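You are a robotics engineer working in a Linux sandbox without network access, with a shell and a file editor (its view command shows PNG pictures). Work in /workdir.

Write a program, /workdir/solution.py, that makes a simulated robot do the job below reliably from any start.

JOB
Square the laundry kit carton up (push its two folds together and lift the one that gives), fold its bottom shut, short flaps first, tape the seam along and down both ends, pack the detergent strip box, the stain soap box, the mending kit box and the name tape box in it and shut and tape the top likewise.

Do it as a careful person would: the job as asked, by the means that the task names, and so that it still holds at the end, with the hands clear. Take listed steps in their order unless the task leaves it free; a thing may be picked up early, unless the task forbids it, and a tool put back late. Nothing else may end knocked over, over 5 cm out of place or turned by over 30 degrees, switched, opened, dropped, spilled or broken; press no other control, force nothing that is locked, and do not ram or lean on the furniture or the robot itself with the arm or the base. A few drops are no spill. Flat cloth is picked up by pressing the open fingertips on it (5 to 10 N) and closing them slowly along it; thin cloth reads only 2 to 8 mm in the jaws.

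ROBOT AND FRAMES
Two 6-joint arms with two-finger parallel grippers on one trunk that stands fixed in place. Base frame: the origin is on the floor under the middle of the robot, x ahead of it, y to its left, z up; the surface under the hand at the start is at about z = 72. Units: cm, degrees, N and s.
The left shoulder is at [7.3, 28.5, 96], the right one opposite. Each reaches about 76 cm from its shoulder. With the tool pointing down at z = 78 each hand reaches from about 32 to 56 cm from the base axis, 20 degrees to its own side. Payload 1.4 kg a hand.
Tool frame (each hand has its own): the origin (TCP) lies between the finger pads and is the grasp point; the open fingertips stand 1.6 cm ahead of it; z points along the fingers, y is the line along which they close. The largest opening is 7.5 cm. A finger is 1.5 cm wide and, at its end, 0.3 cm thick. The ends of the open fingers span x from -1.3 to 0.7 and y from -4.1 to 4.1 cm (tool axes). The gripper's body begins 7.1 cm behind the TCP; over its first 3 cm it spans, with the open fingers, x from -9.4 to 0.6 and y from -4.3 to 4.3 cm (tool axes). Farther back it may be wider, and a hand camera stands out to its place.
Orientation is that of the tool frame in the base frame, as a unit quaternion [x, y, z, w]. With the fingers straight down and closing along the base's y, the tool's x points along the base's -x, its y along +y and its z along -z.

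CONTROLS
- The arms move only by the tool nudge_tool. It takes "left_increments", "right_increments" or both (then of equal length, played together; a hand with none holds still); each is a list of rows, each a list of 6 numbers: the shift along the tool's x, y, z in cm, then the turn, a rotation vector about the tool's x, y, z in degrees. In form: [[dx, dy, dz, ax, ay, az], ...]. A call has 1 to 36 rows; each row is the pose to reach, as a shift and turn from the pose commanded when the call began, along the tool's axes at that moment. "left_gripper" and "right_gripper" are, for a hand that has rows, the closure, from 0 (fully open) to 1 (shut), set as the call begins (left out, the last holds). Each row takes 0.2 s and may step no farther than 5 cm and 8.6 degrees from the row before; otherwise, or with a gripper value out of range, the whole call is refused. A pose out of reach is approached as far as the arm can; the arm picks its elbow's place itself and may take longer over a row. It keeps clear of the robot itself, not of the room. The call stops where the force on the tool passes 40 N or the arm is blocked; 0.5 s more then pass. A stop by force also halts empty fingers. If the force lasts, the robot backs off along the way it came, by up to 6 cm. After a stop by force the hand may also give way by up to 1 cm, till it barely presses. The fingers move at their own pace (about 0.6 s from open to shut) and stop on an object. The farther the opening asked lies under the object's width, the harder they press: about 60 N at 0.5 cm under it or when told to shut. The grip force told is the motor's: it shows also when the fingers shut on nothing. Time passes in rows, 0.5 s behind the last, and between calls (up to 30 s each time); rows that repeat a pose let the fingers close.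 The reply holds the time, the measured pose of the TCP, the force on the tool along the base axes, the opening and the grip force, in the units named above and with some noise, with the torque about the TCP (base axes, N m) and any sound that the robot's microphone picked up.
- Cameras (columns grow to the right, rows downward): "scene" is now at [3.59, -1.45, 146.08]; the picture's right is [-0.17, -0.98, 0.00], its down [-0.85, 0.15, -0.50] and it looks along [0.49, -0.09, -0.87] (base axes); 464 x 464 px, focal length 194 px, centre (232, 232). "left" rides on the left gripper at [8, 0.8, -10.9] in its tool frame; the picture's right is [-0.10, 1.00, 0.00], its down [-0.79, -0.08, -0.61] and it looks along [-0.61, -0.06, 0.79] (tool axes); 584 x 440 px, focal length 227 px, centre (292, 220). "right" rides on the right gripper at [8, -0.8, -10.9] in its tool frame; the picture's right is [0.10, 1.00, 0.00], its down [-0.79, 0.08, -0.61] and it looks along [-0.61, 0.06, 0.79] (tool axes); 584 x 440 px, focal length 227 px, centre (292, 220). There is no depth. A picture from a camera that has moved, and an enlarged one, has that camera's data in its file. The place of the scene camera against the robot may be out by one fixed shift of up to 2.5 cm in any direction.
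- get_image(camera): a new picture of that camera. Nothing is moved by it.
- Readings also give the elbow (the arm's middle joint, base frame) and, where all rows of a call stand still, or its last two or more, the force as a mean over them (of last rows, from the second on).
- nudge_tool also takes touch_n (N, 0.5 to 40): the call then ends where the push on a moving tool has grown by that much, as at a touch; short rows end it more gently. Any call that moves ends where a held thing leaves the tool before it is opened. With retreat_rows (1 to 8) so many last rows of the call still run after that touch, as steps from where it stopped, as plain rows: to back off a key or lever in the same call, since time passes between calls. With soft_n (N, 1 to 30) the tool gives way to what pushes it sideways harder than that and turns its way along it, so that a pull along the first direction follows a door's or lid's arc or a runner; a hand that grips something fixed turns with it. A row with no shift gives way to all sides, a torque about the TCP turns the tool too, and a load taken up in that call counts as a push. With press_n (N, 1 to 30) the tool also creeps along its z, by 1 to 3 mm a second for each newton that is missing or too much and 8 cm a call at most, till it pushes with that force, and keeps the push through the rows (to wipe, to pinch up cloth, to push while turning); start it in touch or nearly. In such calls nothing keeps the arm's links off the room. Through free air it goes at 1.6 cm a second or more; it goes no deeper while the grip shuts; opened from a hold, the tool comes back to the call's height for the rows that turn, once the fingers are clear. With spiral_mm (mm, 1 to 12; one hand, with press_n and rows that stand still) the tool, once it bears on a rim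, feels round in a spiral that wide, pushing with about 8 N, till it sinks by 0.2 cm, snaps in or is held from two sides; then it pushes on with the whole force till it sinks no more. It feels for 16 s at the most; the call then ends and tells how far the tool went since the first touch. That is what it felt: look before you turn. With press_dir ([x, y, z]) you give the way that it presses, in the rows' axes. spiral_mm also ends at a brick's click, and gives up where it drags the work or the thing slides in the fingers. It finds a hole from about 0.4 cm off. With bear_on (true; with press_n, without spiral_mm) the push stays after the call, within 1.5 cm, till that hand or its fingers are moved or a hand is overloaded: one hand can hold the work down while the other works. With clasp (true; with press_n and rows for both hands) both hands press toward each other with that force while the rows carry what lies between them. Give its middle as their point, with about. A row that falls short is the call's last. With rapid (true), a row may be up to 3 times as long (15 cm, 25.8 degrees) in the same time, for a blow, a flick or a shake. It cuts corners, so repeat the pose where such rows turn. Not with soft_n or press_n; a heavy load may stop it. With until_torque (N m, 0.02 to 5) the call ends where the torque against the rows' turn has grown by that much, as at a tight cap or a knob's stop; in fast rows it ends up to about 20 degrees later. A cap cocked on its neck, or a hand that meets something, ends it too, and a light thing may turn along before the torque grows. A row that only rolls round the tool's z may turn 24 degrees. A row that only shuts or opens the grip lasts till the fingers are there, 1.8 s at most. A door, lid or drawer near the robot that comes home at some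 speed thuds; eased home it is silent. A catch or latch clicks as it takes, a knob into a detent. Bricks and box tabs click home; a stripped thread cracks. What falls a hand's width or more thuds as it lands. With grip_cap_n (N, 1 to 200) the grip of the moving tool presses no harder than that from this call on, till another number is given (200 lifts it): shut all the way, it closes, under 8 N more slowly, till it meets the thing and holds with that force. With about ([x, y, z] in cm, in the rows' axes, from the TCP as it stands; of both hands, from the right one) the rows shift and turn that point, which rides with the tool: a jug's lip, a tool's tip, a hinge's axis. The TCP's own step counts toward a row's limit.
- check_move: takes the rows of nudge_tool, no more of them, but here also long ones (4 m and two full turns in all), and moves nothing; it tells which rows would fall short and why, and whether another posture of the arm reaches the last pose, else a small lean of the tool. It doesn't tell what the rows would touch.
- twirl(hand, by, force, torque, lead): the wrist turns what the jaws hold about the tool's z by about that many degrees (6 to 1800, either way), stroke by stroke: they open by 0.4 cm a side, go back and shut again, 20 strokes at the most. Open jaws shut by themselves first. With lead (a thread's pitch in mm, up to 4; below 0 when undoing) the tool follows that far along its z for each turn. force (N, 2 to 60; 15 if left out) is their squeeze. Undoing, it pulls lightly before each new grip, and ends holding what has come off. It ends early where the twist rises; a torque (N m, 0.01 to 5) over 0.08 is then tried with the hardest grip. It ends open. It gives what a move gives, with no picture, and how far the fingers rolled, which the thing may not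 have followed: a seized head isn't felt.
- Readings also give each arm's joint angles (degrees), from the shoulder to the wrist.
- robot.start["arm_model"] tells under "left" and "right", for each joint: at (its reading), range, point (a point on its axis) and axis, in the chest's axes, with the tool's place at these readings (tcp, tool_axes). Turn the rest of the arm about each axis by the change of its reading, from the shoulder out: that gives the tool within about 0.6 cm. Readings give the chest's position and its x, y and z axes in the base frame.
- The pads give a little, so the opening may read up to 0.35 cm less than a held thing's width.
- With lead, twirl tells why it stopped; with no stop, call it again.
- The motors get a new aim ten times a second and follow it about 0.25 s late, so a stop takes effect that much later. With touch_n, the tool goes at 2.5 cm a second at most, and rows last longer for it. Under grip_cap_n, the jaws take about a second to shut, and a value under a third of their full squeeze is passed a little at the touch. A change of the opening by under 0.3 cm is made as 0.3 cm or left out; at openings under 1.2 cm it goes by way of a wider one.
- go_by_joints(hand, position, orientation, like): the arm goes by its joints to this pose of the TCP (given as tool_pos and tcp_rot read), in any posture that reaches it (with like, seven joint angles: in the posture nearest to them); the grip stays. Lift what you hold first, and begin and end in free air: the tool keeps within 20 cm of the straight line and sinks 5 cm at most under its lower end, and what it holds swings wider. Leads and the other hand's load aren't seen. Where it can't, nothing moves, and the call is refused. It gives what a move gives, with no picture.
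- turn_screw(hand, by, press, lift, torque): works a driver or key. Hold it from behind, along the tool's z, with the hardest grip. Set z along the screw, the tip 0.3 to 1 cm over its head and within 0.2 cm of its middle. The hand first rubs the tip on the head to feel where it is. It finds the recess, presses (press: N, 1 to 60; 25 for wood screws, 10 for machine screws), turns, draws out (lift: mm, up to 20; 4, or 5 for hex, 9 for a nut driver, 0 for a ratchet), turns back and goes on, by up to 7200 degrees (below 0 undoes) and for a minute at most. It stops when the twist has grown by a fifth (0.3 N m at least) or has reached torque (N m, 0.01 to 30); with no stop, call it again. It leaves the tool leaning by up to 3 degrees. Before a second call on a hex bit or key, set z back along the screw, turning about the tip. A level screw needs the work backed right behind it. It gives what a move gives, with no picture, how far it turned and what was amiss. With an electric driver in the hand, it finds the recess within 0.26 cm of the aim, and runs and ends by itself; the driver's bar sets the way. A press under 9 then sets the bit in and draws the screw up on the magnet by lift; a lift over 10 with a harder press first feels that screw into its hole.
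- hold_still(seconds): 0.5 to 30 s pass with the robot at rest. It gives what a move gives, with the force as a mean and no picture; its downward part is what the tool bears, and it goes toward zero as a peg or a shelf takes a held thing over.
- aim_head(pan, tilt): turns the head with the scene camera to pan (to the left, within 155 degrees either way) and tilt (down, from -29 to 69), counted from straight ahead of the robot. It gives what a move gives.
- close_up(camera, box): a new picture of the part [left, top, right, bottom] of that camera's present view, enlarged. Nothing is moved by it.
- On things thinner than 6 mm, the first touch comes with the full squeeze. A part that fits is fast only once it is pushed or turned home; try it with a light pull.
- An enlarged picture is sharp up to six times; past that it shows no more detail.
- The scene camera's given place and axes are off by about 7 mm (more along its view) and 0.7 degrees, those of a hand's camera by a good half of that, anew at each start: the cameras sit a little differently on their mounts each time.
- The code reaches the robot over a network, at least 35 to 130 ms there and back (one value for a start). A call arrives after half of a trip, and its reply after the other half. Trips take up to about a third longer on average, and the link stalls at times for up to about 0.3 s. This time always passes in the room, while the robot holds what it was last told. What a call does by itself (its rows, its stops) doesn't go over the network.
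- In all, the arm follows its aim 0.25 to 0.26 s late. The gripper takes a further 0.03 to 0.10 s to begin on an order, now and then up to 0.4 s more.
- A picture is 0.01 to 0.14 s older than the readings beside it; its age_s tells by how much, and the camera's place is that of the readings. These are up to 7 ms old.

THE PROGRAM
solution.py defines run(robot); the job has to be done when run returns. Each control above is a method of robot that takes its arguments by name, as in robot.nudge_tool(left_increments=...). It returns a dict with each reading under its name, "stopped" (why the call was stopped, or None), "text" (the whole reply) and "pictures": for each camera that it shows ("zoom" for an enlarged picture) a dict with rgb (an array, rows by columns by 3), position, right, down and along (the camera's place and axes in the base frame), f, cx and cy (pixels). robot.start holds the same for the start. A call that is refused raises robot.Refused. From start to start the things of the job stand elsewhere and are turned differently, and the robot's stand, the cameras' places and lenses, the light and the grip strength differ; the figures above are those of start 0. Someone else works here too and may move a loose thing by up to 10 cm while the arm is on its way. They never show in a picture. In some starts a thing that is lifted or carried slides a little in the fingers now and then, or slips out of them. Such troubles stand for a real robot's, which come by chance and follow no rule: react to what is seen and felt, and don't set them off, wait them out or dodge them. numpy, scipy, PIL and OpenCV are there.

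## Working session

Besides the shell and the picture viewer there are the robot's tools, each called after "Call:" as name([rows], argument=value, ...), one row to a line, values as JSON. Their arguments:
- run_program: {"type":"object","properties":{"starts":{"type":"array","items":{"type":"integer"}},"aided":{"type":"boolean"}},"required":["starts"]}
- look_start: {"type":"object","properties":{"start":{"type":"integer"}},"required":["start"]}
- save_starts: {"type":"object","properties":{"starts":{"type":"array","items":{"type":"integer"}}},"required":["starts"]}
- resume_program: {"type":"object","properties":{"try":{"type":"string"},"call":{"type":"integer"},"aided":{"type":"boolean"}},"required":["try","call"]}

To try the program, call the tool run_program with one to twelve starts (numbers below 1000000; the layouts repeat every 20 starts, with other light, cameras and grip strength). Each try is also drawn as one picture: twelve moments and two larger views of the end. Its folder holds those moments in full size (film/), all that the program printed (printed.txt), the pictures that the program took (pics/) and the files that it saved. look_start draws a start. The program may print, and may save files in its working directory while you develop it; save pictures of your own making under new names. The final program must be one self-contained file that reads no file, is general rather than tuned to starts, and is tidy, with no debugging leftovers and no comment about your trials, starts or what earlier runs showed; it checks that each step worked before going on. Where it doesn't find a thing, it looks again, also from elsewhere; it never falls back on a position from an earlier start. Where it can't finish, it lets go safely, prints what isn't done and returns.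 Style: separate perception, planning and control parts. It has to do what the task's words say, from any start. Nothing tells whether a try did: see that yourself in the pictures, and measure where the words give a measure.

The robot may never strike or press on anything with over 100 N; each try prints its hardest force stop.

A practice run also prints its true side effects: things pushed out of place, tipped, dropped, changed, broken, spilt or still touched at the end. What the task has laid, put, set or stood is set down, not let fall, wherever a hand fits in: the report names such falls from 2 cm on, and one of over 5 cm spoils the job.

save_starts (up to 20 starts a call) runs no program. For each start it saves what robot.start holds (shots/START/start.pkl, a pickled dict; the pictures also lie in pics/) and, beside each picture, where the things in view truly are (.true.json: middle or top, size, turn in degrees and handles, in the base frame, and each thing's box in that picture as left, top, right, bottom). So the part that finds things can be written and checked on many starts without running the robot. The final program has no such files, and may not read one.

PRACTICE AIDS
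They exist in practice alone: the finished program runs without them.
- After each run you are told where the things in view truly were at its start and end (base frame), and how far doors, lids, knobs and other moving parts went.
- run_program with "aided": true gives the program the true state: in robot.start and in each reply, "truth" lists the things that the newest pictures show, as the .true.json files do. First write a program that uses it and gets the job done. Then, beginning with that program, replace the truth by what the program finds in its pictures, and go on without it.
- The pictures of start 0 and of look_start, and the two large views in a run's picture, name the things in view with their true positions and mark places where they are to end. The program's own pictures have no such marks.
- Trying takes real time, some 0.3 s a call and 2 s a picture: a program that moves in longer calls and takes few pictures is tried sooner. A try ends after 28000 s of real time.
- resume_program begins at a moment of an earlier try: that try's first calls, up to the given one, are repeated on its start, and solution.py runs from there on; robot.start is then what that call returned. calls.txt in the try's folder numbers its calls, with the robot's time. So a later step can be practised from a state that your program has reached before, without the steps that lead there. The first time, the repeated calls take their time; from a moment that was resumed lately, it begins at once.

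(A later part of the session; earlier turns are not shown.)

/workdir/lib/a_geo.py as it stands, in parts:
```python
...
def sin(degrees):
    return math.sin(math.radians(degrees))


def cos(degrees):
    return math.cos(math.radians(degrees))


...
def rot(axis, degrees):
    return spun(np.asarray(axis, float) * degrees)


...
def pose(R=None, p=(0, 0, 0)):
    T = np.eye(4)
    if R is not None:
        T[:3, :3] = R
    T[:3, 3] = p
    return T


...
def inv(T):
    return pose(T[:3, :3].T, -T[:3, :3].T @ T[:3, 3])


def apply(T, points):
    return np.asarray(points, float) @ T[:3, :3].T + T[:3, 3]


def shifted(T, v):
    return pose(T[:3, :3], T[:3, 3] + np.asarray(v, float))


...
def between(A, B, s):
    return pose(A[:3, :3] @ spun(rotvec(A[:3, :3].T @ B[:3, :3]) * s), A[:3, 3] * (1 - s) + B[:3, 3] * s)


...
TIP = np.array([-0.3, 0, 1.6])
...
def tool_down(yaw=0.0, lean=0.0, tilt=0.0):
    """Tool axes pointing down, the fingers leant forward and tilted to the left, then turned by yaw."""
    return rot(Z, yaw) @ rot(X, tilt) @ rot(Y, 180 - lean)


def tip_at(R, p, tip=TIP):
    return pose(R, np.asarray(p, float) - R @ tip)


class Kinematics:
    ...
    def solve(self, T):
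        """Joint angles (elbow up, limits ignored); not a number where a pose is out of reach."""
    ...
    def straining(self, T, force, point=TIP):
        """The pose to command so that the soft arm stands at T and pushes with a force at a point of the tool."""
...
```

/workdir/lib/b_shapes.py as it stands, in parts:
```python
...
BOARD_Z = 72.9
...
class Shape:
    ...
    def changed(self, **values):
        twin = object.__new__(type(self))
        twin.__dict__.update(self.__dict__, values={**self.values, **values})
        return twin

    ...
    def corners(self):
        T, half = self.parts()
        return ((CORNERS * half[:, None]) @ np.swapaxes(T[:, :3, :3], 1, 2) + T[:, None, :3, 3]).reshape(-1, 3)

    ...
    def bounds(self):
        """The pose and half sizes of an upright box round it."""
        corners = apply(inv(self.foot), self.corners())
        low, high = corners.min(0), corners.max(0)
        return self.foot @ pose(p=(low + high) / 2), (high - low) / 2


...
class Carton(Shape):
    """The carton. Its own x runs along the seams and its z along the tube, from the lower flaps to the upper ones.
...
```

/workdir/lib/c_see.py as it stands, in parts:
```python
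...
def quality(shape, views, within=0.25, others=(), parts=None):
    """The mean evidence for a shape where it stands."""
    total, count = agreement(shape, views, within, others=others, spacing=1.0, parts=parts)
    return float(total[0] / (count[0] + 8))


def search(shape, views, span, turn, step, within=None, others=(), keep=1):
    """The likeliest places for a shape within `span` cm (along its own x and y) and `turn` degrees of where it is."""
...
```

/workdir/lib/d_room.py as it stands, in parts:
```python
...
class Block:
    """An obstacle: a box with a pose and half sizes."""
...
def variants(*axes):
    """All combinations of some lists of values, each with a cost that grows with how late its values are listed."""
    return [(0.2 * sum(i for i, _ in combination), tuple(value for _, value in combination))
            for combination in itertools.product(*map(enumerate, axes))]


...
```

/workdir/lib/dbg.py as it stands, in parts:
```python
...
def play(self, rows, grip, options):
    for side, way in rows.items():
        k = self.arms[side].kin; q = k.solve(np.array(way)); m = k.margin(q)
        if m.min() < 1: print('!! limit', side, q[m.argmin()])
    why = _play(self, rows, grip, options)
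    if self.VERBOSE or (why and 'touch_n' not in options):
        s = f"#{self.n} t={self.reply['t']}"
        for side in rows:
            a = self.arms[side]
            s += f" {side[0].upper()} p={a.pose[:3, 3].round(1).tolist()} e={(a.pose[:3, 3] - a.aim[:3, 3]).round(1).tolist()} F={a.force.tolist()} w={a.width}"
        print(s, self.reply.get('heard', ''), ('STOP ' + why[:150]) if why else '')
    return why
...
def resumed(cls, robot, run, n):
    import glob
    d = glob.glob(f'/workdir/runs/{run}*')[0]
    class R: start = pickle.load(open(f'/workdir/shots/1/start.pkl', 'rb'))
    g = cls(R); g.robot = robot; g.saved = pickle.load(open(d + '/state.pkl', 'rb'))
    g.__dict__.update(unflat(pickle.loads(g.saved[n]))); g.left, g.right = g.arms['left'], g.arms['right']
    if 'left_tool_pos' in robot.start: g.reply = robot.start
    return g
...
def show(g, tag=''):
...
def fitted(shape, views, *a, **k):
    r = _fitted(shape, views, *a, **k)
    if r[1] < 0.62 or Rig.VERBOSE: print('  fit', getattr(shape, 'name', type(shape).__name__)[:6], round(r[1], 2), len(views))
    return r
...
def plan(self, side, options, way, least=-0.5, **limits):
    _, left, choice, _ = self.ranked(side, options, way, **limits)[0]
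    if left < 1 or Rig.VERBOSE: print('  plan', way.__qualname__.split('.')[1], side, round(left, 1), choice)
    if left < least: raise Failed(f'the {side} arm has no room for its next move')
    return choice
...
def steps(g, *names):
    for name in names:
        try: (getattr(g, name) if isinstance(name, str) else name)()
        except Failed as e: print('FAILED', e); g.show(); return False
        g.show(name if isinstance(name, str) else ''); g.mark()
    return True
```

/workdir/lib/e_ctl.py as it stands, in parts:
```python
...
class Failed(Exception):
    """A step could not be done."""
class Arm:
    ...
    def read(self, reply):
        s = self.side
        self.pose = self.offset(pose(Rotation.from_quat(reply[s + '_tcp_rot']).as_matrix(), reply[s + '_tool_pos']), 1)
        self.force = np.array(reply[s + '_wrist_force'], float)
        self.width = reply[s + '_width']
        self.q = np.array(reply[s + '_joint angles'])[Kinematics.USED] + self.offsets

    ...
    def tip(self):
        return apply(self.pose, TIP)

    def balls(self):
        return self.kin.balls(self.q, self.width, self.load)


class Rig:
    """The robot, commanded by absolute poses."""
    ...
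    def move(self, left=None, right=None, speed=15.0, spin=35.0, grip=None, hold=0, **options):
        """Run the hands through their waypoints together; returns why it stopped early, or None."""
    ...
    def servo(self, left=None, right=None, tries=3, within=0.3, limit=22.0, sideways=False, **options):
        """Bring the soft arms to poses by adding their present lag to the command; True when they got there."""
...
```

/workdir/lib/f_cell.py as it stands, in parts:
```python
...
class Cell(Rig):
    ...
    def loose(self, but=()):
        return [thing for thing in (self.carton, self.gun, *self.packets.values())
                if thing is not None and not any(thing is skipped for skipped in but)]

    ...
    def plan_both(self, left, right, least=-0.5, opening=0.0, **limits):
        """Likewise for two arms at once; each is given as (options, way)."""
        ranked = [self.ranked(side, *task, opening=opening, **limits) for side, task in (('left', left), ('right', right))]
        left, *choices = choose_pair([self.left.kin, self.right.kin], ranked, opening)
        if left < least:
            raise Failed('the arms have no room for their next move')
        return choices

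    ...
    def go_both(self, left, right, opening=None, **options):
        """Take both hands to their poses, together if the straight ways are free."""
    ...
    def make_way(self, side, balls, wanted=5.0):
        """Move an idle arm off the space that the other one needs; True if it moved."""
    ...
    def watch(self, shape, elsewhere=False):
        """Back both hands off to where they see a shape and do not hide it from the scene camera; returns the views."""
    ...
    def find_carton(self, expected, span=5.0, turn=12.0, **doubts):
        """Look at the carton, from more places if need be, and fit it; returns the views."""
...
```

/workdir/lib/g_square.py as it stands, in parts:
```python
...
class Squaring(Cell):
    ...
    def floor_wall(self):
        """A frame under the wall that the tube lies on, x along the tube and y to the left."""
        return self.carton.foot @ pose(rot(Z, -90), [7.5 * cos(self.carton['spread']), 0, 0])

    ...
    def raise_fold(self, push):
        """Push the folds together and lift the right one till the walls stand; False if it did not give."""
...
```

Call:
run_program(starts=[21,23,38], aided=true)

```text
start 21: the program ran to its end; ended at 86 s after 36 calls; force stops 0; side effects: none; picture: runs/068_start21/film.png
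truly, at the start (base frame, cm): laundry kit carton middle [29.7, -7.3, 73.1], turned -92.0 degrees; detergent strip box middle [41.5, 12.1, 74.3], turned -155.0 degrees; laundry kit carton inside top [25.2, -7.2, 80.7], turned -92.0 degrees; stain soap box middle [26.6, 25.6, 74.4], turned -90.0 degrees; mending kit box middle [29.8, 14.7, 74.0], turned -103.0 degrees; name tape box middle [19.8, 24.6, 74.1], turned 100.0 degrees; laundry kit carton left wall middle [29.8, -3.8, 73.7], turned to 2.0 degrees (shut 90.0, open 0.0); laundry kit carton left top flap middle [38.3, -4.1, 73.7], turned to 0.0 degrees (shut 90.0, open 0.0); laundry kit carton front top flap middle [38.6, -7.6, 73.1], turned to 0.0 degrees (shut 90.0, open 0.0); black work board middle [30.4, -15.9, 72.4], turned -92.0 degrees; laundry kit carton back wall middle [29.2, -22.3, 74.0], turned to 178.0 degrees (shut 90.0, open 0.0); laundry kit carton left bottom flap middle [21.3, -3.6, 73.7], turned to 0.0 degrees (shut 90.0, open 0.0); laundry kit carton front bottom flap middle [20.8, -7.1, 73.1], turned to 0.0 degrees (shut 90.0, open 0.0); laundry kit carton back top flap middle [38.1, -22.6, 74.0], turned to 0.0 degrees (shut 90.0, open 0.0); laundry kit carton back bottom flap middle [20.3, -22.0, 74.0], turned to 0.0 degrees (shut 90.0, open 0.0); carton leaflet middle [65.2, -17.9, 85.3], turned -86.0 degrees
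truly, at the end (base frame, cm): laundry kit carton middle [28.8, -4.1, 73.1], turned -90.0 degrees; detergent strip box middle [41.5, 12.1, 74.3], turned -155.0 degrees; laundry kit carton inside top [24.3, -4.1, 80.7], turned -90.0 degrees; stain soap box middle [26.6, 25.6, 74.4], turned -90.0 degrees; mending kit box middle [29.8, 14.7, 74.0], turned -103.0 degrees; name tape box middle [19.8, 24.6, 74.1], turned 100.0 degrees; laundry kit carton back wall middle [28.8, -19.1, 74.0], turned to 178.0 degrees (shut 90.0, open 0.0); laundry kit carton back top flap middle [37.7, -19.0, 74.0], turned to 0.4 degrees (shut 90.0, open 0.0); black work board middle [30.4, -15.9, 72.4], turned -92.0 degrees; laundry kit carton back bottom flap middle [19.9, -19.1, 74.0], turned to 0.2 degrees (shut 90.0, open 0.0); laundry kit carton left wall middle [28.8, -0.6, 73.7], turned to 2.0 degrees (shut 90.0, open 0.0); laundry kit carton left top flap middle [37.3, -0.5, 73.7], turned to 0.4 degrees (shut 90.0, open 0.0); laundry kit carton left bottom flap middle [20.3, -0.6, 73.7], turned to 0.1 degrees (shut 90.0, open 0.0); laundry kit carton front top flap middle [37.7, -4.1, 73.1], turned to 0.0 degrees (shut 90.0, open 0.0); laundry kit carton front bottom flap middle [19.9, -4.1, 73.1], turned to 0.1 degrees (shut 90.0, open 0.0); red tape gun middle [29.7, -48.8, 75.8], turned -2.0 degrees
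truly, parts that move: laundry kit carton left wall turns from 90 (shut) to 0 (open) degrees: 2 at the start, 2 to 2.1 on the way, 2 at the end; laundry kit carton left top flap turns from 90 (shut) to 0 (open) degrees: 0 at the start, 0 to 0.4 on the way, 0.4 at the end; laundry kit carton front top flap turns from 90 (shut) to 0 (open) degrees: 0 at the start, 0 to 0 on the way, 0 at the end; laundry kit carton back wall turns from 90 (shut) to 0 (open) degrees: 178 at the start, 178 to 178 on the way, 178 at the end; laundry kit carton left bottom flap turns from 90 (shut) to 0 (open) degrees: 0 at the start, -0.1 to 0.1 on the way, 0.1 at the end; laundry kit carton front bottom flap turns from 90 (shut) to 0 (open) degrees: 0 at the start, 0 to 0.4 on the way, 0.1 at the end; laundry kit carton back top flap turns from 90 (shut) to 0 (open) degrees: 0 at the start, 0 to 0.4 on the way, 0.4 at the end; laundry kit carton back bottom flap turns from 90 (shut) to 0 (open) degrees: 0 at the start, 0 to 0.2 on the way, 0.2 at the end
#22 t=53 survey true[ 29.5 -13.4  70.6] seam88 top[ 1.   -0.03  0.  ] Lw=2 | [ 29.8 -14.5  73.5] 89 spread=2
  plan overfold right -0.7 (20, 25)
FAILED the right arm has no room for its next move
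#36 t=86  true[ 28.9 -11.9  72.4] seam-86 top[1.   0.03 0.07] Lw=2 Rw=2 | [ 29.9 -13.6  80.7] 89 spread=97

start 23: the program ran to its end; ended at 232 s after 110 calls; force stops 3, the hardest at 47 N; side effects: none; picture: runs/068_start23/film.png
truly, at the start (base frame, cm): laundry kit carton middle [38.3, -7.0, 73.1], turned -90.0 degrees; detergent strip box middle [53.9, 16.2, 74.3], turned 46.0 degrees; laundry kit carton inside top [33.8, -6.9, 80.7], turned -90.0 degrees; stain soap box middle [42.5, 17.5, 74.4], turned -93.0 degrees; mending kit box middle [34.5, 15.6, 74.0], turned -87.0 degrees; name tape box middle [32.4, 25.0, 74.1], turned -21.0 degrees; laundry kit carton back wall middle [38.2, -22.0, 74.0], turned to 178.0 degrees (shut 90.0, open 0.0); black work board middle [39.2, -15.5, 72.4], turned -90.0 degrees; laundry kit carton back bottom flap middle [29.3, -21.9, 74.0], turned to 0.0 degrees (shut 90.0, open 0.0); laundry kit carton left wall middle [38.3, -3.5, 73.7], turned to 2.0 degrees (shut 90.0, open 0.0); laundry kit carton front bottom flap middle [29.4, -6.9, 73.1], turned to 0.0 degrees (shut 90.0, open 0.0); laundry kit carton back top flap middle [47.1, -22.0, 74.0], turned to 0.0 degrees (shut 90.0, open 0.0); laundry kit carton left bottom flap middle [29.8, -3.4, 73.7], turned to 0.0 degrees (shut 90.0, open 0.0); laundry kit carton front top flap middle [47.2, -7.0, 73.1], turned to 0.0 degrees (shut 90.0, open 0.0); laundry kit carton left top flap middle [46.8, -3.5, 73.7], turned to 0.0 degrees (shut 90.0, open 0.0); carton leaflet middle [70.5, -18.1, 85.3], turned -97.0 degrees
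truly, at the end (base frame, cm): detergent strip box middle [56.0, 18.1, 74.3], turned 18.0 degrees; laundry kit carton inside top [32.1, 12.1, 80.7], turned -91.0 degrees; stain soap box middle [43.2, 27.5, 74.4], turned -95.0 degrees; mending kit box middle [35.0, 27.6, 74.0], turned -91.0 degrees; name tape box middle [32.5, 33.3, 73.2], turned 8.0 degrees; laundry kit carton left wall middle [36.6, 15.5, 73.8], turned to 2.9 degrees (shut 90.0, open 0.0); laundry kit carton left bottom flap middle [28.2, 15.7, 73.9], turned to -0.6 degrees (shut 90.0, open 0.0); laundry kit carton left top flap middle [45.1, 15.3, 73.8], turned to 0.1 degrees (shut 90.0, open 0.0); laundry kit carton front bottom flap middle [27.7, 12.1, 73.1], turned to 0.6 degrees (shut 90.0, open 0.0); laundry kit carton front top flap middle [45.5, 11.8, 73.1], turned to 0.0 degrees (shut 90.0, open 0.0); laundry kit carton back wall middle [36.3, -3.0, 74.2], turned to 177.1 degrees (shut 90.0, open 0.0); laundry kit carton back bottom flap middle [27.4, -2.8, 74.2], turned to 0.2 degrees (shut 90.0, open 0.0); laundry kit carton back top flap middle [45.1, -3.2, 74.2], turned to 0.0 degrees (shut 90.0, open 0.0); laundry kit carton right bottom flap middle [27.7, -6.4, 73.5], turned to -0.1 degrees (shut 90.0, open 0.0); black work board middle [39.2, -15.5, 72.4], turned -90.0 degrees; red tape gun middle [39.3, -48.5, 75.8], turned 0.0 degrees
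truly, parts that move: laundry kit carton back wall turns from 90 (shut) to 0 (open) degrees: 178 at the start, 117.9 to 178 on the way, 177.1 at the end; laundry kit carton back bottom flap turns from 90 (shut) to 0 (open) degrees: 0 at the start, 0 to 0.2 on the way, 0.2 at the end; laundry kit carton left wall turns from 90 (shut) to 0 (open) degrees: 2 at the start, 2 to 62.1 on the way, 2.9 at the end; laundry kit carton front bottom flap turns from 90 (shut) to 0 (open) degrees: 0 at the start, 0 to 1.2 on the way, 0.6 at the end; laundry kit carton back top flap turns from 90 (shut) to 0 (open) degrees: 0 at the start, 0 to 0 on the way, 0 at the end; laundry kit carton left bottom flap turns from 90 (shut) to 0 (open) degrees: 0 at the start, -0.8 to 0 on the way, -0.6 at the end; laundry kit carton front top flap turns from 90 (shut) to 0 (open) degrees: 0 at the start, 0 to 1 on the way, 0 at the end; laundry kit carton left top flap turns from 90 (shut) to 0 (open) degrees: 0 at the start, 0 to 4.9 on the way, 0.1 at the end
  fit stain  0.59 3
#22 t=53 survey true[ 38.2 -13.1  70.6] seam90 top[ 1.   -0.01  0.  ] Lw=2 | [ 38.9 -14.7  73.5] 89 spread=2
  pair -0.2 ((0, 10, 28), (0, 15, 0))
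#51 t=117.9 L p=[38.9, 10.5, 74.1] e=[0.0, 0.0, 0.0] F=[0.4, 4.4, 3.6] w=0.0 R p=[34.8, -27.4, 75.2] e=[0.0, 0.0, 0.0] F=[-0.3, -3.6, 0.8] w=0.0  STOP stopped in row 11 (right hand): the force on the tool passed its limit at 47 N (the readings are from after the stop); the commanded pose is now the m
#52 t=123.2 R p=[34.7, -25.0, 78.1] e=[0.0, 0.0, 0.0] F=[-0.9, -5.0, 2.4] w=0.0  STOP stopped in row 24 (right hand): the force on the tool passed its limit at 43 N (the readings are from after the stop); the commanded pose is now the m
#57 t=128.7 L p=[38.6, 8.8, 74.1] e=[0.0, 0.0, 0.0] F=[0.5, 2.8, 5.0] w=0.0 R p=[36.0, -20.8, 88.1] e=[0.0, 0.0, 0.0] F=[-0.2, -1.8, 1.1] w=0.0  STOP stopped in row 7 (left hand): the force on the tool passed its limit at 46 N (the readings are from after the stop); the commanded pose is now the mea
  pair -1.0 ((0, 10, 28), (0, 15, 0))
  pair -0.7 ((0, 0, 28), (0, 15, 0))
  fit Carton 0.56 3
FAILED the carton is not squared up
#110 t=232  true[36.   4.5 71.6] seam82 top[ 0.98 -0.01 -0.2 ] Lw=3 | [36.9 -1.9 73.5] 88 spread=2

start 38: the program ran to its end; ended at 206 s after 98 calls; force stops 3, the hardest at 44 N; side effects: none; picture: runs/068_start38/film.png
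truly, at the start (base frame, cm): laundry kit carton middle [39.0, 2.3, 73.1], turned -91.0 degrees; detergent strip box middle [47.8, 25.2, 74.3], turned 122.0 degrees; laundry kit carton inside top [34.5, 2.4, 80.7], turned -91.0 degrees; stain soap box middle [35.4, 25.0, 74.4], turned 117.0 degrees; mending kit box middle [35.3, 35.9, 74.0], turned 173.0 degrees; name tape box middle [27.8, 27.0, 74.1], turned -94.0 degrees; laundry kit carton front bottom flap middle [30.1, 2.4, 73.1], turned to 0.0 degrees (shut 90.0, open 0.0); laundry kit carton back bottom flap middle [29.9, -12.6, 74.0], turned to 0.0 degrees (shut 90.0, open 0.0); laundry kit carton left bottom flap middle [30.5, 5.9, 73.7], turned to 0.0 degrees (shut 90.0, open 0.0); laundry kit carton left wall middle [39.0, 5.8, 73.7], turned to 2.0 degrees (shut 90.0, open 0.0); laundry kit carton back wall middle [38.7, -12.7, 74.0], turned to 178.0 degrees (shut 90.0, open 0.0); black work board middle [39.8, -6.2, 72.4], turned -91.0 degrees; laundry kit carton front top flap middle [47.8, 2.2, 73.1], turned to 0.0 degrees (shut 90.0, open 0.0); laundry kit carton left top flap middle [47.5, 5.7, 73.7], turned to 0.0 degrees (shut 90.0, open 0.0); laundry kit carton back top flap middle [47.6, -12.8, 74.0], turned to 0.0 degrees (shut 90.0, open 0.0); red tape gun middle [39.7, -39.2, 75.8], turned -1.0 degrees
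truly, at the end (base frame, cm): laundry kit carton middle [39.7, 15.8, 75.3], turned -97.0 degrees; detergent strip box middle [47.8, 25.4, 74.3], turned 123.0 degrees; laundry kit carton inside top [35.1, 14.8, 82.8], turned -97.0 degrees; mending kit box middle [35.3, 35.8, 74.0], turned 173.0 degrees; name tape box middle [27.8, 27.0, 74.1], turned -94.0 degrees; laundry kit carton left bottom flap middle [31.8, 20.4, 79.7], turned to 0.3 degrees (shut 90.0, open 0.0); laundry kit carton left wall middle [40.2, 19.3, 79.8], turned to 25.8 degrees (shut 90.0, open 0.0); laundry kit carton front bottom flap middle [30.9, 16.9, 75.4], turned to 1.1 degrees (shut 90.0, open 0.0); laundry kit carton left top flap middle [48.6, 18.2, 79.7], turned to 0.8 degrees (shut 90.0, open 0.0); laundry kit carton back bottom flap middle [29.0, 2.5, 79.3], turned to 0.1 degrees (shut 90.0, open 0.0); laundry kit carton back wall middle [37.9, 1.3, 79.3], turned to 154.2 degrees (shut 90.0, open 0.0); laundry kit carton front top flap middle [48.6, 14.7, 75.4], turned to 0.7 degrees (shut 90.0, open 0.0); laundry kit carton back top flap middle [46.7, 0.2, 79.3], turned to 0.0 degrees (shut 90.0, open 0.0); laundry kit carton right bottom flap middle [29.0, -1.0, 75.0], turned to 1.1 degrees (shut 90.0, open 0.0); laundry kit carton right wall middle [37.4, -2.2, 74.9], turned to 25.8 degrees (shut 90.0, open 0.0); black work board middle [39.8, -6.2, 72.4], turned -91.0 degrees
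truly, parts that move: laundry kit carton front bottom flap turns from 90 (shut) to 0 (open) degrees: 0 at the start, 0 to 1.3 on the way, 1.1 at the end; laundry kit carton back bottom flap turns from 90 (shut) to 0 (open) degrees: 0 at the start, 0 to 0.1 on the way, 0.1 at the end; laundry kit carton left bottom flap turns from 90 (shut) to 0 (open) degrees: 0 at the start, 0 to 0.3 on the way, 0.3 at the end; laundry kit carton left wall turns from 90 (shut) to 0 (open) degrees: 2 at the start, 2 to 82.1 on the way, 25.8 at the end; laundry kit carton back wall turns from 90 (shut) to 0 (open) degrees: 178 at the start, 97.9 to 178 on the way, 154.2 at the end; laundry kit carton front top flap turns from 90 (shut) to 0 (open) degrees: 0 at the start, -0.1 to 4.1 on the way, 0.7 at the end; laundry kit carton left top flap turns from 90 (shut) to 0 (open) degrees: 0 at the start, -2.8 to 5.6 on the way, 0.8 at the end; laundry kit carton back top flap turns from 90 (shut) to 0 (open) degrees: 0 at the start, 0 to 0 on the way, 0 at the end
  fit stain  0.5 3
  fit name t 0.62 3
#21 t=43 survey true[38.5 -5.7 72.3] seam77 top[ 0.94 -0.06 -0.33] Lw=2 Rw=2 | [39.3 -5.5 73.5] 89 spread=2
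  pair 0.3 ((0, 0, 28), (0, 15, 0))
#57 t=114.7 L p=[40.5, 17.1, 74.5] e=[0.0, 0.0, 0.0] F=[1.0, 1.5, 5.4] w=0.0 R p=[36.5, -12.5, 87.8] e=[0.0, 0.0, 0.0] F=[0.6, -0.9, 0.2] w=0.0  STOP stopped in row 9 (left hand): the force on the tool passed its limit at 44 N (the readings are from after the stop); the commanded pose is now the mea
  pair -0.4 ((0, 0, 28), (0, 15, 2.5))
#83 t=174.5 L p=[40.1, 19.8, 75.4] e=[0.0, 0.0, 0.0] F=[1.3, 1.3, 0.4] w=0.0 R p=[33.4, -16.4, 75.8] e=[0.0, 0.0, 0.0] F=[0.4, 0.1, 0.1] w=0.0  STOP stopped in row 15 (right hand): the force on the tool passed its limit at 41 N (the readings are from after the stop); the commanded pose is now the m
#84 t=182.0 R p=[33.2, -14.2, 78.6] e=[0.0, 0.0, 0.0] F=[-2.5, -3.1, 0.8] w=0.0  STOP stopped in row 35 (right hand): the force on the tool passed its limit at 42 N (the readings are from after the stop); the commanded pose is now the m
  fit Carton 0.52 3
FAILED the carton is not squared up
#98 t=206  true[38.8  8.7 76.9] seam81 top[ 0.99 -0.11 -0.07] Lw=26 Rw=26 | [38.2  3.4 78.2] 82 spread=42
```

```bash
cd /workdir; ls runs/068_start23 | head -60 | tr '\n' ' '; sed -n 22,58p runs/068_start23/calls.txt | cut -c1-150
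```

```text
calls.txt film film.png pics printed.txt solution.py state.pkl v000l.pkl v000l.png v000r.pkl v000r.png v000s.pkl v000s.png v002r.pkl v002r.png v005r.pkl v005r.png v007r.pkl v007r.png v009r.pkl v009r.png v011r.pkl v011r.png v013l.pkl v013l.png v015l.pkl v015l.png v017l.pkl v017l.png v019l.pkl v019l.png v021l.pkl v021l.png v022s.pkl v022s.png v032s.pkl v032s.png v033l.pkl v033l.png v034r.pkl v034r.png v042s.pkl v042s.png v043l.pkl v043l.png v044r.pkl v044r.png v054s.pkl v054s.png v055l.pkl v055l.png v056r.pkl v056r.png v064s.pkl v064s.png v065l.pkl v065l.png v066r.pkl v066r.png v076s.pkl 22 53.0 s get_image
23 63.9 s nudge_tool
24 64.9 s nudge_tool
25 67.1 s nudge_tool
26 69.2 s nudge_tool
27 70.2 s nudge_tool
28 71.8 s nudge_tool
29 74.8 s nudge_tool
30 76.9 s nudge_tool
31 79.7 s nudge_tool
32 79.8 s close_up
33 79.9 s get_image
34 80.0 s get_image
35 82.8 s nudge_tool
36 86.0 s nudge_tool
37 88.0 s nudge_tool
38 91.6 s nudge_tool
39 96.0 s nudge_tool
40 97.1 s nudge_tool
41 102.3 s nudge_tool
42 102.4 s close_up
43 102.5 s get_image
44 102.6 s get_image
45 107.5 s nudge_tool
46 108.5 s nudge_tool
47 110.7 s nudge_tool
48 112.7 s nudge_tool
49 113.6 s nudge_tool
50 115.2 s nudge_tool
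51 117.9 s nudge_tool
52 123.2 s nudge_tool
53 125.7 s nudge_tool
54 125.8 s close_up
55 125.9 s get_image
56 126.0 s get_image
57 128.7 s nudge_tool
58 132.3 s nudge_tool
```

View /workdir/runs/068_start23/film.png

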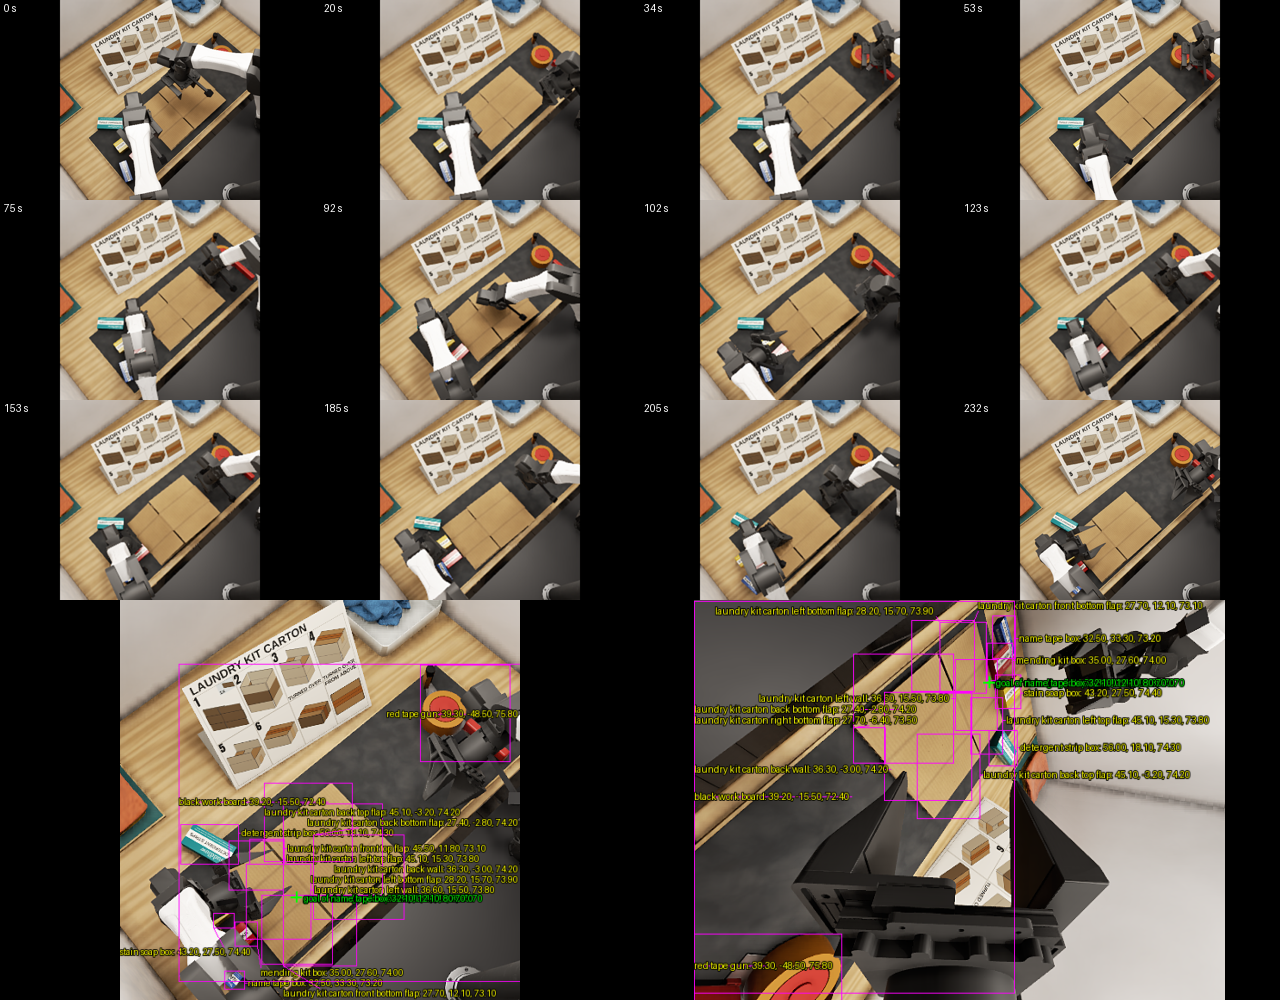

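```bash
cd /workdir; python3 - <<'E'
p='lib/dbg.py'; s=open(p).read()
s=s.replace('''s += f" {side[0].upper()} p={a.pose[:3, 3].round(1).tolist()} e={(a.pose[:3, 3] - a.aim[:3, 3]).round(1).tolist()} F={a.force.tolist()} w={a.width}"''',
'''F = inv(getattr(self, 'ref', np.eye(4))); pt = getattr(self, 'point', {}).get(side, TIP); f = lambda v: ','.join(f'{x:.1f}' for x in v)
            s += f" {side[0].upper()} p={f(apply(F @ a.pose, pt))} c={f(apply(F @ a.aim, pt))} F={','.join(f'{x:.0f}' for x in F[:3, :3] @ a.force)}" + (f" w={a.width}" if a.width > .1 else '')
        s += ''.join(f" {n.split()[1][0].upper()}{n.split()[2][0]}={t['now']:.0f}" for n, t in sorted(self.truth.items()) if 'now' in t and (n == 'c left wall' and abs(t['now'] - 90) > 4 or n.endswith('flap') and abs(t['now']) > 3 and abs(t['now'] - 90) > 2))''')
s=s.replace("why[:150]","why[:90]")
open(p,'w').write(s)
E
cat > lib/x3.py <<'E'
def run(robot):
    g=resumed(Squaring,robot,'068_start23',22); Rig.VERBOSE=True; g.ref=g.floor_wall()
    print(g.raise_fold(28)); g.show()
E
./mk a_ b_ c_ d_ e_ f_ g_ dbg x3
```

```text
(no output)
```

Call:
resume_program(try="068_start23", call=22, aided=true)

```text
start 23: the program ran to its end; ended at 78 s after 14 calls; force stops 0; side effects: none; picture: runs/069_start23/film.png
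truly, at the start (base frame, cm): laundry kit carton middle [38.3, -7.0, 73.1], turned -90.0 degrees; detergent strip box middle [53.9, 16.2, 74.3], turned 46.0 degrees; laundry kit carton inside top [33.8, -6.9, 80.7], turned -90.0 degrees; stain soap box middle [42.5, 17.5, 74.4], turned -93.0 degrees; mending kit box middle [34.5, 15.6, 74.0], turned -87.0 degrees; name tape box middle [32.4, 25.0, 74.1], turned -21.0 degrees; laundry kit carton back wall middle [38.2, -22.0, 74.0], turned to 178.0 degrees (shut 90.0, open 0.0); black work board middle [39.2, -15.5, 72.4], turned -90.0 degrees; laundry kit carton back bottom flap middle [29.3, -21.9, 74.0], turned to 0.0 degrees (shut 90.0, open 0.0); laundry kit carton left wall middle [38.3, -3.5, 73.7], turned to 2.0 degrees (shut 90.0, open 0.0); laundry kit carton front bottom flap middle [29.4, -6.9, 73.1], turned to 0.0 degrees (shut 90.0, open 0.0); laundry kit carton back top flap middle [47.1, -22.0, 74.0], turned to 0.0 degrees (shut 90.0, open 0.0); laundry kit carton left bottom flap middle [29.8, -3.4, 73.7], turned to 0.0 degrees (shut 90.0, open 0.0); laundry kit carton front top flap middle [47.2, -7.0, 73.1], turned to 0.0 degrees (shut 90.0, open 0.0); laundry kit carton left top flap middle [46.8, -3.5, 73.7], turned to 0.0 degrees (shut 90.0, open 0.0); carton leaflet middle [70.5, -18.1, 85.3], turned -97.0 degrees
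truly, at the end (base frame, cm): laundry kit carton middle [37.5, 0.0, 73.1], turned -95.0 degrees; detergent strip box middle [53.9, 16.2, 74.3], turned 46.0 degrees; laundry kit carton inside top [33.0, 0.3, 80.7], turned -95.0 degrees; stain soap box middle [42.5, 17.5, 74.4], turned -93.0 degrees; mending kit box middle [34.5, 15.6, 74.0], turned -87.0 degrees; name tape box middle [32.4, 25.0, 74.1], turned -21.0 degrees; laundry kit carton back wall middle [36.4, -14.0, 78.9], turned to 158.8 degrees (shut 90.0, open 0.0); laundry kit carton right wall middle [36.0, -18.0, 75.8], turned to 21.3 degrees (shut 90.0, open 0.0); laundry kit carton right top flap middle [44.5, -18.7, 75.8], turned to -0.0 degrees (shut 90.0, open 0.0); laundry kit carton back top flap middle [45.2, -14.7, 78.9], turned to 0.0 degrees (shut 90.0, open 0.0); laundry kit carton right bottom flap middle [27.6, -17.3, 75.8], turned to -0.0 degrees (shut 90.0, open 0.0); laundry kit carton back bottom flap middle [27.5, -13.2, 78.9], turned to 0.1 degrees (shut 90.0, open 0.0); black work board middle [39.2, -15.5, 72.4], turned -90.0 degrees; laundry kit carton left wall middle [37.8, 4.0, 76.2], turned to 21.3 degrees (shut 90.0, open 0.0); laundry kit carton left bottom flap middle [29.4, 4.7, 76.2], turned to 0.3 degrees (shut 90.0, open 0.0); laundry kit carton left top flap middle [46.3, 3.3, 76.1], turned to 0.6 degrees (shut 90.0, open 0.0)
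truly, parts that move: laundry kit carton back wall turns from 90 (shut) to 0 (open) degrees: 178 at the start, 121.8 to 178 on the way, 158.8 at the end; laundry kit carton back bottom flap turns from 90 (shut) to 0 (open) degrees: 0 at the start, 0 to 0.1 on the way, 0.1 at the end; laundry kit carton left wall turns from 90 (shut) to 0 (open) degrees: 2 at the start, 2 to 58.2 on the way, 21.3 at the end; laundry kit carton front bottom flap turns from 90 (shut) to 0 (open) degrees: 0 at the start, 0 to 0.4 on the way, 0.4 at the end; laundry kit carton back top flap turns from 90 (shut) to 0 (open) degrees: 0 at the start, 0 to 0 on the way, 0 at the end; laundry kit carton left bottom flap turns from 90 (shut) to 0 (open) degrees: 0 at the start, 0 to 0.3 on the way, 0.3 at the end; laundry kit carton front top flap turns from 90 (shut) to 0 (open) degrees: 0 at the start, -0.4 to 0 on the way, -0.4 at the end; laundry kit carton left top flap turns from 90 (shut) to 0 (open) degrees: 0 at the start, 0 to 4.9 on the way, 0.6 at the end
  pair 3.7 ((-20, 0, 20), (0, 15, 0))
#23 t=55.7 L p=0.0,12.4,5.1 c=-0.0,12.3,5.0 F=-1,1,0 R p=-0.0,-27.6,5.0 c=-0.0,-27.5,5.0 F=-0,-0,1 Lw=2  
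#24 t=56.8 L p=-0.0,12.3,2.0 c=-0.0,12.2,1.9 F=1,-0,1 R p=0.0,-27.5,2.1 c=0.0,-27.4,2.0 F=-1,1,1 Lw=2  
#25 t=59.0 L p=-0.0,12.2,-0.2 c=-0.0,12.2,-0.2 F=-1,1,2 Lw=2  STOP stopped in row 8 (left hand): the force on the tool changed by as much as was asked; the c
#26 t=61.0 R p=-0.1,-27.5,0.2 c=0.0,-27.4,0.2 F=1,-1,2 Lw=2  STOP stopped in row 7 (right hand): the force on the tool changed by as much as was asked; the 
#27 t=62.1 L p=0.0,12.3,-0.2 c=-0.0,12.5,-0.4 F=-0,-1,1 R p=-0.0,-27.5,0.2 c=-0.0,-27.5,0.4 F=2,-0,-1 Lw=2  
#28 t=63.7 L p=-0.0,11.1,-0.2 c=0.1,10.6,-0.2 F=-2,3,1 R p=-0.2,-26.0,0.3 c=-0.1,-25.4,0.5 F=0,-3,-1 Lw=2  
#29 t=66.7 L p=-0.5,10.5,0.2 c=0.9,3.0,3.7 F=1,27,0 R p=-0.3,-25.1,0.4 c=-1.6,-18.3,1.9 F=0,-26,1 Lw=2  
#30 t=68.9 R p=-0.3,-25.0,2.7 c=-1.6,-18.3,4.3 F=0,-24,1 Lw=11  
#31 t=71.6 L p=-0.4,11.2,-0.1 c=0.3,9.4,0.3 F=-2,6,2 R p=-0.1,-22.3,9.7 c=-0.1,-20.2,9.9 F=-1,-5,1 Lw=40  
#35 t=74.8 L p=-0.7,9.1,-0.3 c=0.0,3.5,-0.3 F=-2,25,20 R p=0.1,-20.2,13.5 c=0.0,-16.6,13.5 F=1,-12,0 Lt=5 Lw=58  
#36 t=78.0 L p=0.2,20.6,15.9 c=-0.0,20.5,16.0 F=-1,-1,-1 Lw=21 thud 
True
#36 t=78  true[36.6 -7.4 75. ] seam79 top[ 0.97 -0.11 -0.2 ] Lw=21 Rw=21 | [ 39.  -13.8  80.7] 89 spread=97
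```

```bash
cd /workdir; cat > lib/g_square.py <<'E'


# ======================================================================================
# Skills
# ======================================================================================

class Squaring(Cell):
    """Opening the flat carton into a square tube."""
    FACE = np.array([-0.3, 0.95, -0.6])

    def square_up(self):
        for attempt in range(6):
            if self.carton['spread'] < 70:
                place = self.squaring_place()
                if np.abs(self.carton.changed(spread=2).corners() - place.corners()).max() > 2.5:
                    self.slide_flat(place)
                if not self.raise_fold(26 + 2 * min(attempt, 3)):
                    self.find_tube(self.carton, 10, 15)
                    continue
            self.overfold(141)
            if abs(self.carton['spread'] - 90) < 12:
                return
        raise Failed('the carton is not squared up')

    def squaring_place(self):
        x, y, _ = apply(self.board.foot, [0, -3, 0])
        return Carton(x, y, self.board['yaw'] + 90, 'lying', spread=2)

    def floor_wall(self):
        """A frame under the wall that the tube lies on, x along the tube and y to the left."""
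        return self.carton.foot @ pose(rot(Z, -90), [7.5 * cos(self.carton['spread']), 0, 0])

    def find_tube(self, expected, span, turn):
        self.carton = expected
        floor = self.floor_wall()[:3, 3]
        views = self.watch(expected)
        tubes = [self.tube_on(floor, expected['yaw'], spread) for spread in (2, 20, 40, 60, 76, 90, 104)]
        tubes = [search(tube, views, (span, 4), turn, 1.6)[0] for tube in tubes]
        best = max(tubes, key=lambda tube: quality(tube, views, 0.8))
        self.carton, rating = fitted(best, views, 2, 4, spread=8)
        if rating < 0.5:
            self.find_carton(best, spread=10)

    @staticmethod
    def tube_on(floor, yaw, spread):
        x, y, _ = floor - rot(Z, yaw) @ X * 7.5 * cos(spread)
        return Carton(x, y, yaw, 'lying', spread=spread)

    def slide_flat(self, place):
        """Drag the flat carton to a place under two fingertips."""
        start = self.tube_on(self.floor_wall()[:3, 3], self.carton['yaw'], 2)

        def hand(side, along, across, yaw, lean, s=0.0, z=0.9, force=0.0):
            point = apply(between(start.foot, place.foot, s), [along, across, z])
            return self.arms[side].kin.straining(tip_at(tool_down(yaw, lean), point), -force * Z)

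        def task(side, alongs):
            yaws = np.array([-20, 10, -50, -80]) * self.arms[side].way
            return variants(alongs, (0, -3.5), yaws, (15, 0, 30)), lambda *c: [hand(side, *c, z=9), hand(side, *c), hand(side, *c, 1)]

        l, r = self.plan_both(task('left', (11, 14, 7)), task('right', (-11, -14, -7, -3)), but=[self.carton])
        top = 2 + 15 * sin(self.carton['spread'])
        self.go_both(hand('left', *l, z=top + 3), hand('right', *r, z=top + 3), 0.0)
        self.move(hand('left', *l, z=1.4), hand('right', *r, z=1.4), speed=7)
        for s in (0, 1):
            self.move(hand('left', *l, s, 0.8, 7), hand('right', *r, s, 0.8, 7), speed=4, hold=1)
        self.move(hand('left', *l, 1, 6), hand('right', *r, 1, 6), speed=8)
        self.find_tube(place, 5, 8)

    def raise_fold(self, push):
        """Push the folds together and lift the right one till the walls stand; False if it did not give."""
        B, flat = self.floor_wall(), self.carton['spread'] < 12
        inward, standing = B[:3, 1], self.tube_on(B[:3, 3], self.carton['yaw'], 90)

        def left(yaw, lean, tilt, y=11.3, z=0.0, force=0.0, down=0.0):
            T = B @ tip_at(rot(X, -tilt) @ tool_down(yaw, lean), [0, y, z])
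            return self.left.kin.straining(T, -force * inward - down * Z)

        def right(yaw, lean, angle=0.0, radius=15.3, z=0.0, force=0.0):
            R = rot(X, TILT - 0.05 * angle) @ tool_down(yaw, lean + 0.1 * angle)
            T = B @ tip_at(R, [0, -11 - radius * cos(angle), z + radius * sin(angle)])
            return self.right.kin.straining(T, force * inward)

        l = self.plan('left', variants((0, 12), (10, 0, 20, 30), (30, 35)), lambda *c: [left(*c), left(*c, 12.3, 5)],
                      but=self.loose(), touch=[Block(*standing.bounds())], least=-1.5)
        r = self.plan('right', variants((0, -12, -25), (15, 8, 0, -6)), lambda *c: [right(*c, 0, 16.5), right(*c), right(*c, 90, 14)],
                      but=[self.carton], least=-1.5)
        self.go_both(left(*l, 12.3, 5), right(*r, 0, 16.5, 5), 0.0)
        self.servo(left(*l, 12.3, 2), right(*r, 0, 16.5, 2), tries=2, speed=8)
        floors = []
        for side, arm in self.arms.items():
            self.move(**{side: shifted(arm.aim, -4 * Z)}, speed=2, touch_n=8)
            floors.append(np.clip(arm.tip[2] - BOARD_Z, -0.8, 0.8))
        zl, zr = floors
        self.move(left(*l, 12.3, zl, 0, 2), right(*r, 0, 16.5, zr + 0.2), speed=3, hold=1)
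        self.move(left(*l, 11.3, zl, 3, 3), right(*r, 0, 15.3, zr + 0.3, 3), speed=3, hold=1)
        for force, lift in ((10, 0.3), (push, 0.3), (push, 2.7)):
            stopped = self.move(left(*l, 11.3, zl, force, 3), right(*r, 0, 15.3, zr + lift, force), speed=4 if lift < 1 else 2, hold=1)
            if stopped or min(self.left.force @ inward, -self.right.force @ inward) < 0.5 * force:
                self.move(*(shifted(arm.pose, 7 * Z + arm.way * inward) for arm in self.arms.values()), speed=8)
                return False
        arc = ((18, 15.2, 14), (28, 15, 10), (40, 14.6, 7), (55, 14.2, 4), (70, 14, 2), (85, 13.5, 1), (97, 13.2, 1))
        self.move([left(*l, 11.3, zl, max(force, 2), 3) for *_, force in arc],
                  [right(*r, angle, radius, zr + 0.2, force) for angle, radius, force in arc], speed=5)
        self.carton = self.tube_on(B[:3, 3], self.carton['yaw'], 97)
        self.move(left=[left(*l, 13, 4), left(*l, 28, 14)], speed=10)
        return True

    def overfold(self, angle):
        """Lean the walls past the square, so that they spring back to it."""
        B = self.floor_wall()

        def right(yaw, lean, tilt, a, radius=14.3):
            R = rot(X, -tilt) @ tool_down(yaw, lean)
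            return B @ tip_at(R, [0, -10.8 - radius * cos(a), radius * sin(a)], self.FACE)

        r = self.plan('right', variants((0, 15, -15), (28, 20, 36, 12), (25, 18, 10)),
                      lambda *c: [right(*c, a) for a in (70, 102, angle)], but=self.loose(), least=-1.5)
        self.move(right=right(*r, 102, 14.6), speed=4, spin=20)
        self.make_way('left', self.right.kin.balls(self.right.kin.solve(np.array([right(*r, a) for a in (110, angle)]))), 4)
        self.move(right=[right(*r, a) for a in (112, 125, angle)], speed=5, hold=4)
        self.move(right=[right(*r, a, 14.5) for a in (125, 110, 95, 85)] + [right(*r[:2], 10, 70, 17)], speed=6)
        self.move(right=shifted(self.right.aim, 5 * Z - 4 * B[:3, 1]))
        self.find_tube(self.tube_on(B[:3, 3], self.carton['yaw'], 90), 8, 10)
E
cat > lib/x3.py <<'E'
TILT=12
def run(robot):
    g=resumed(Squaring,robot,'068_start21',22); Rig.VERBOSE=True; g.ref=g.floor_wall()
    steps(g,'square_up')
E
./mk a_ b_ c_ d_ e_ f_ g_ dbg x3; grep -c . runs/068_start21/calls.txt
```

```text
36
```

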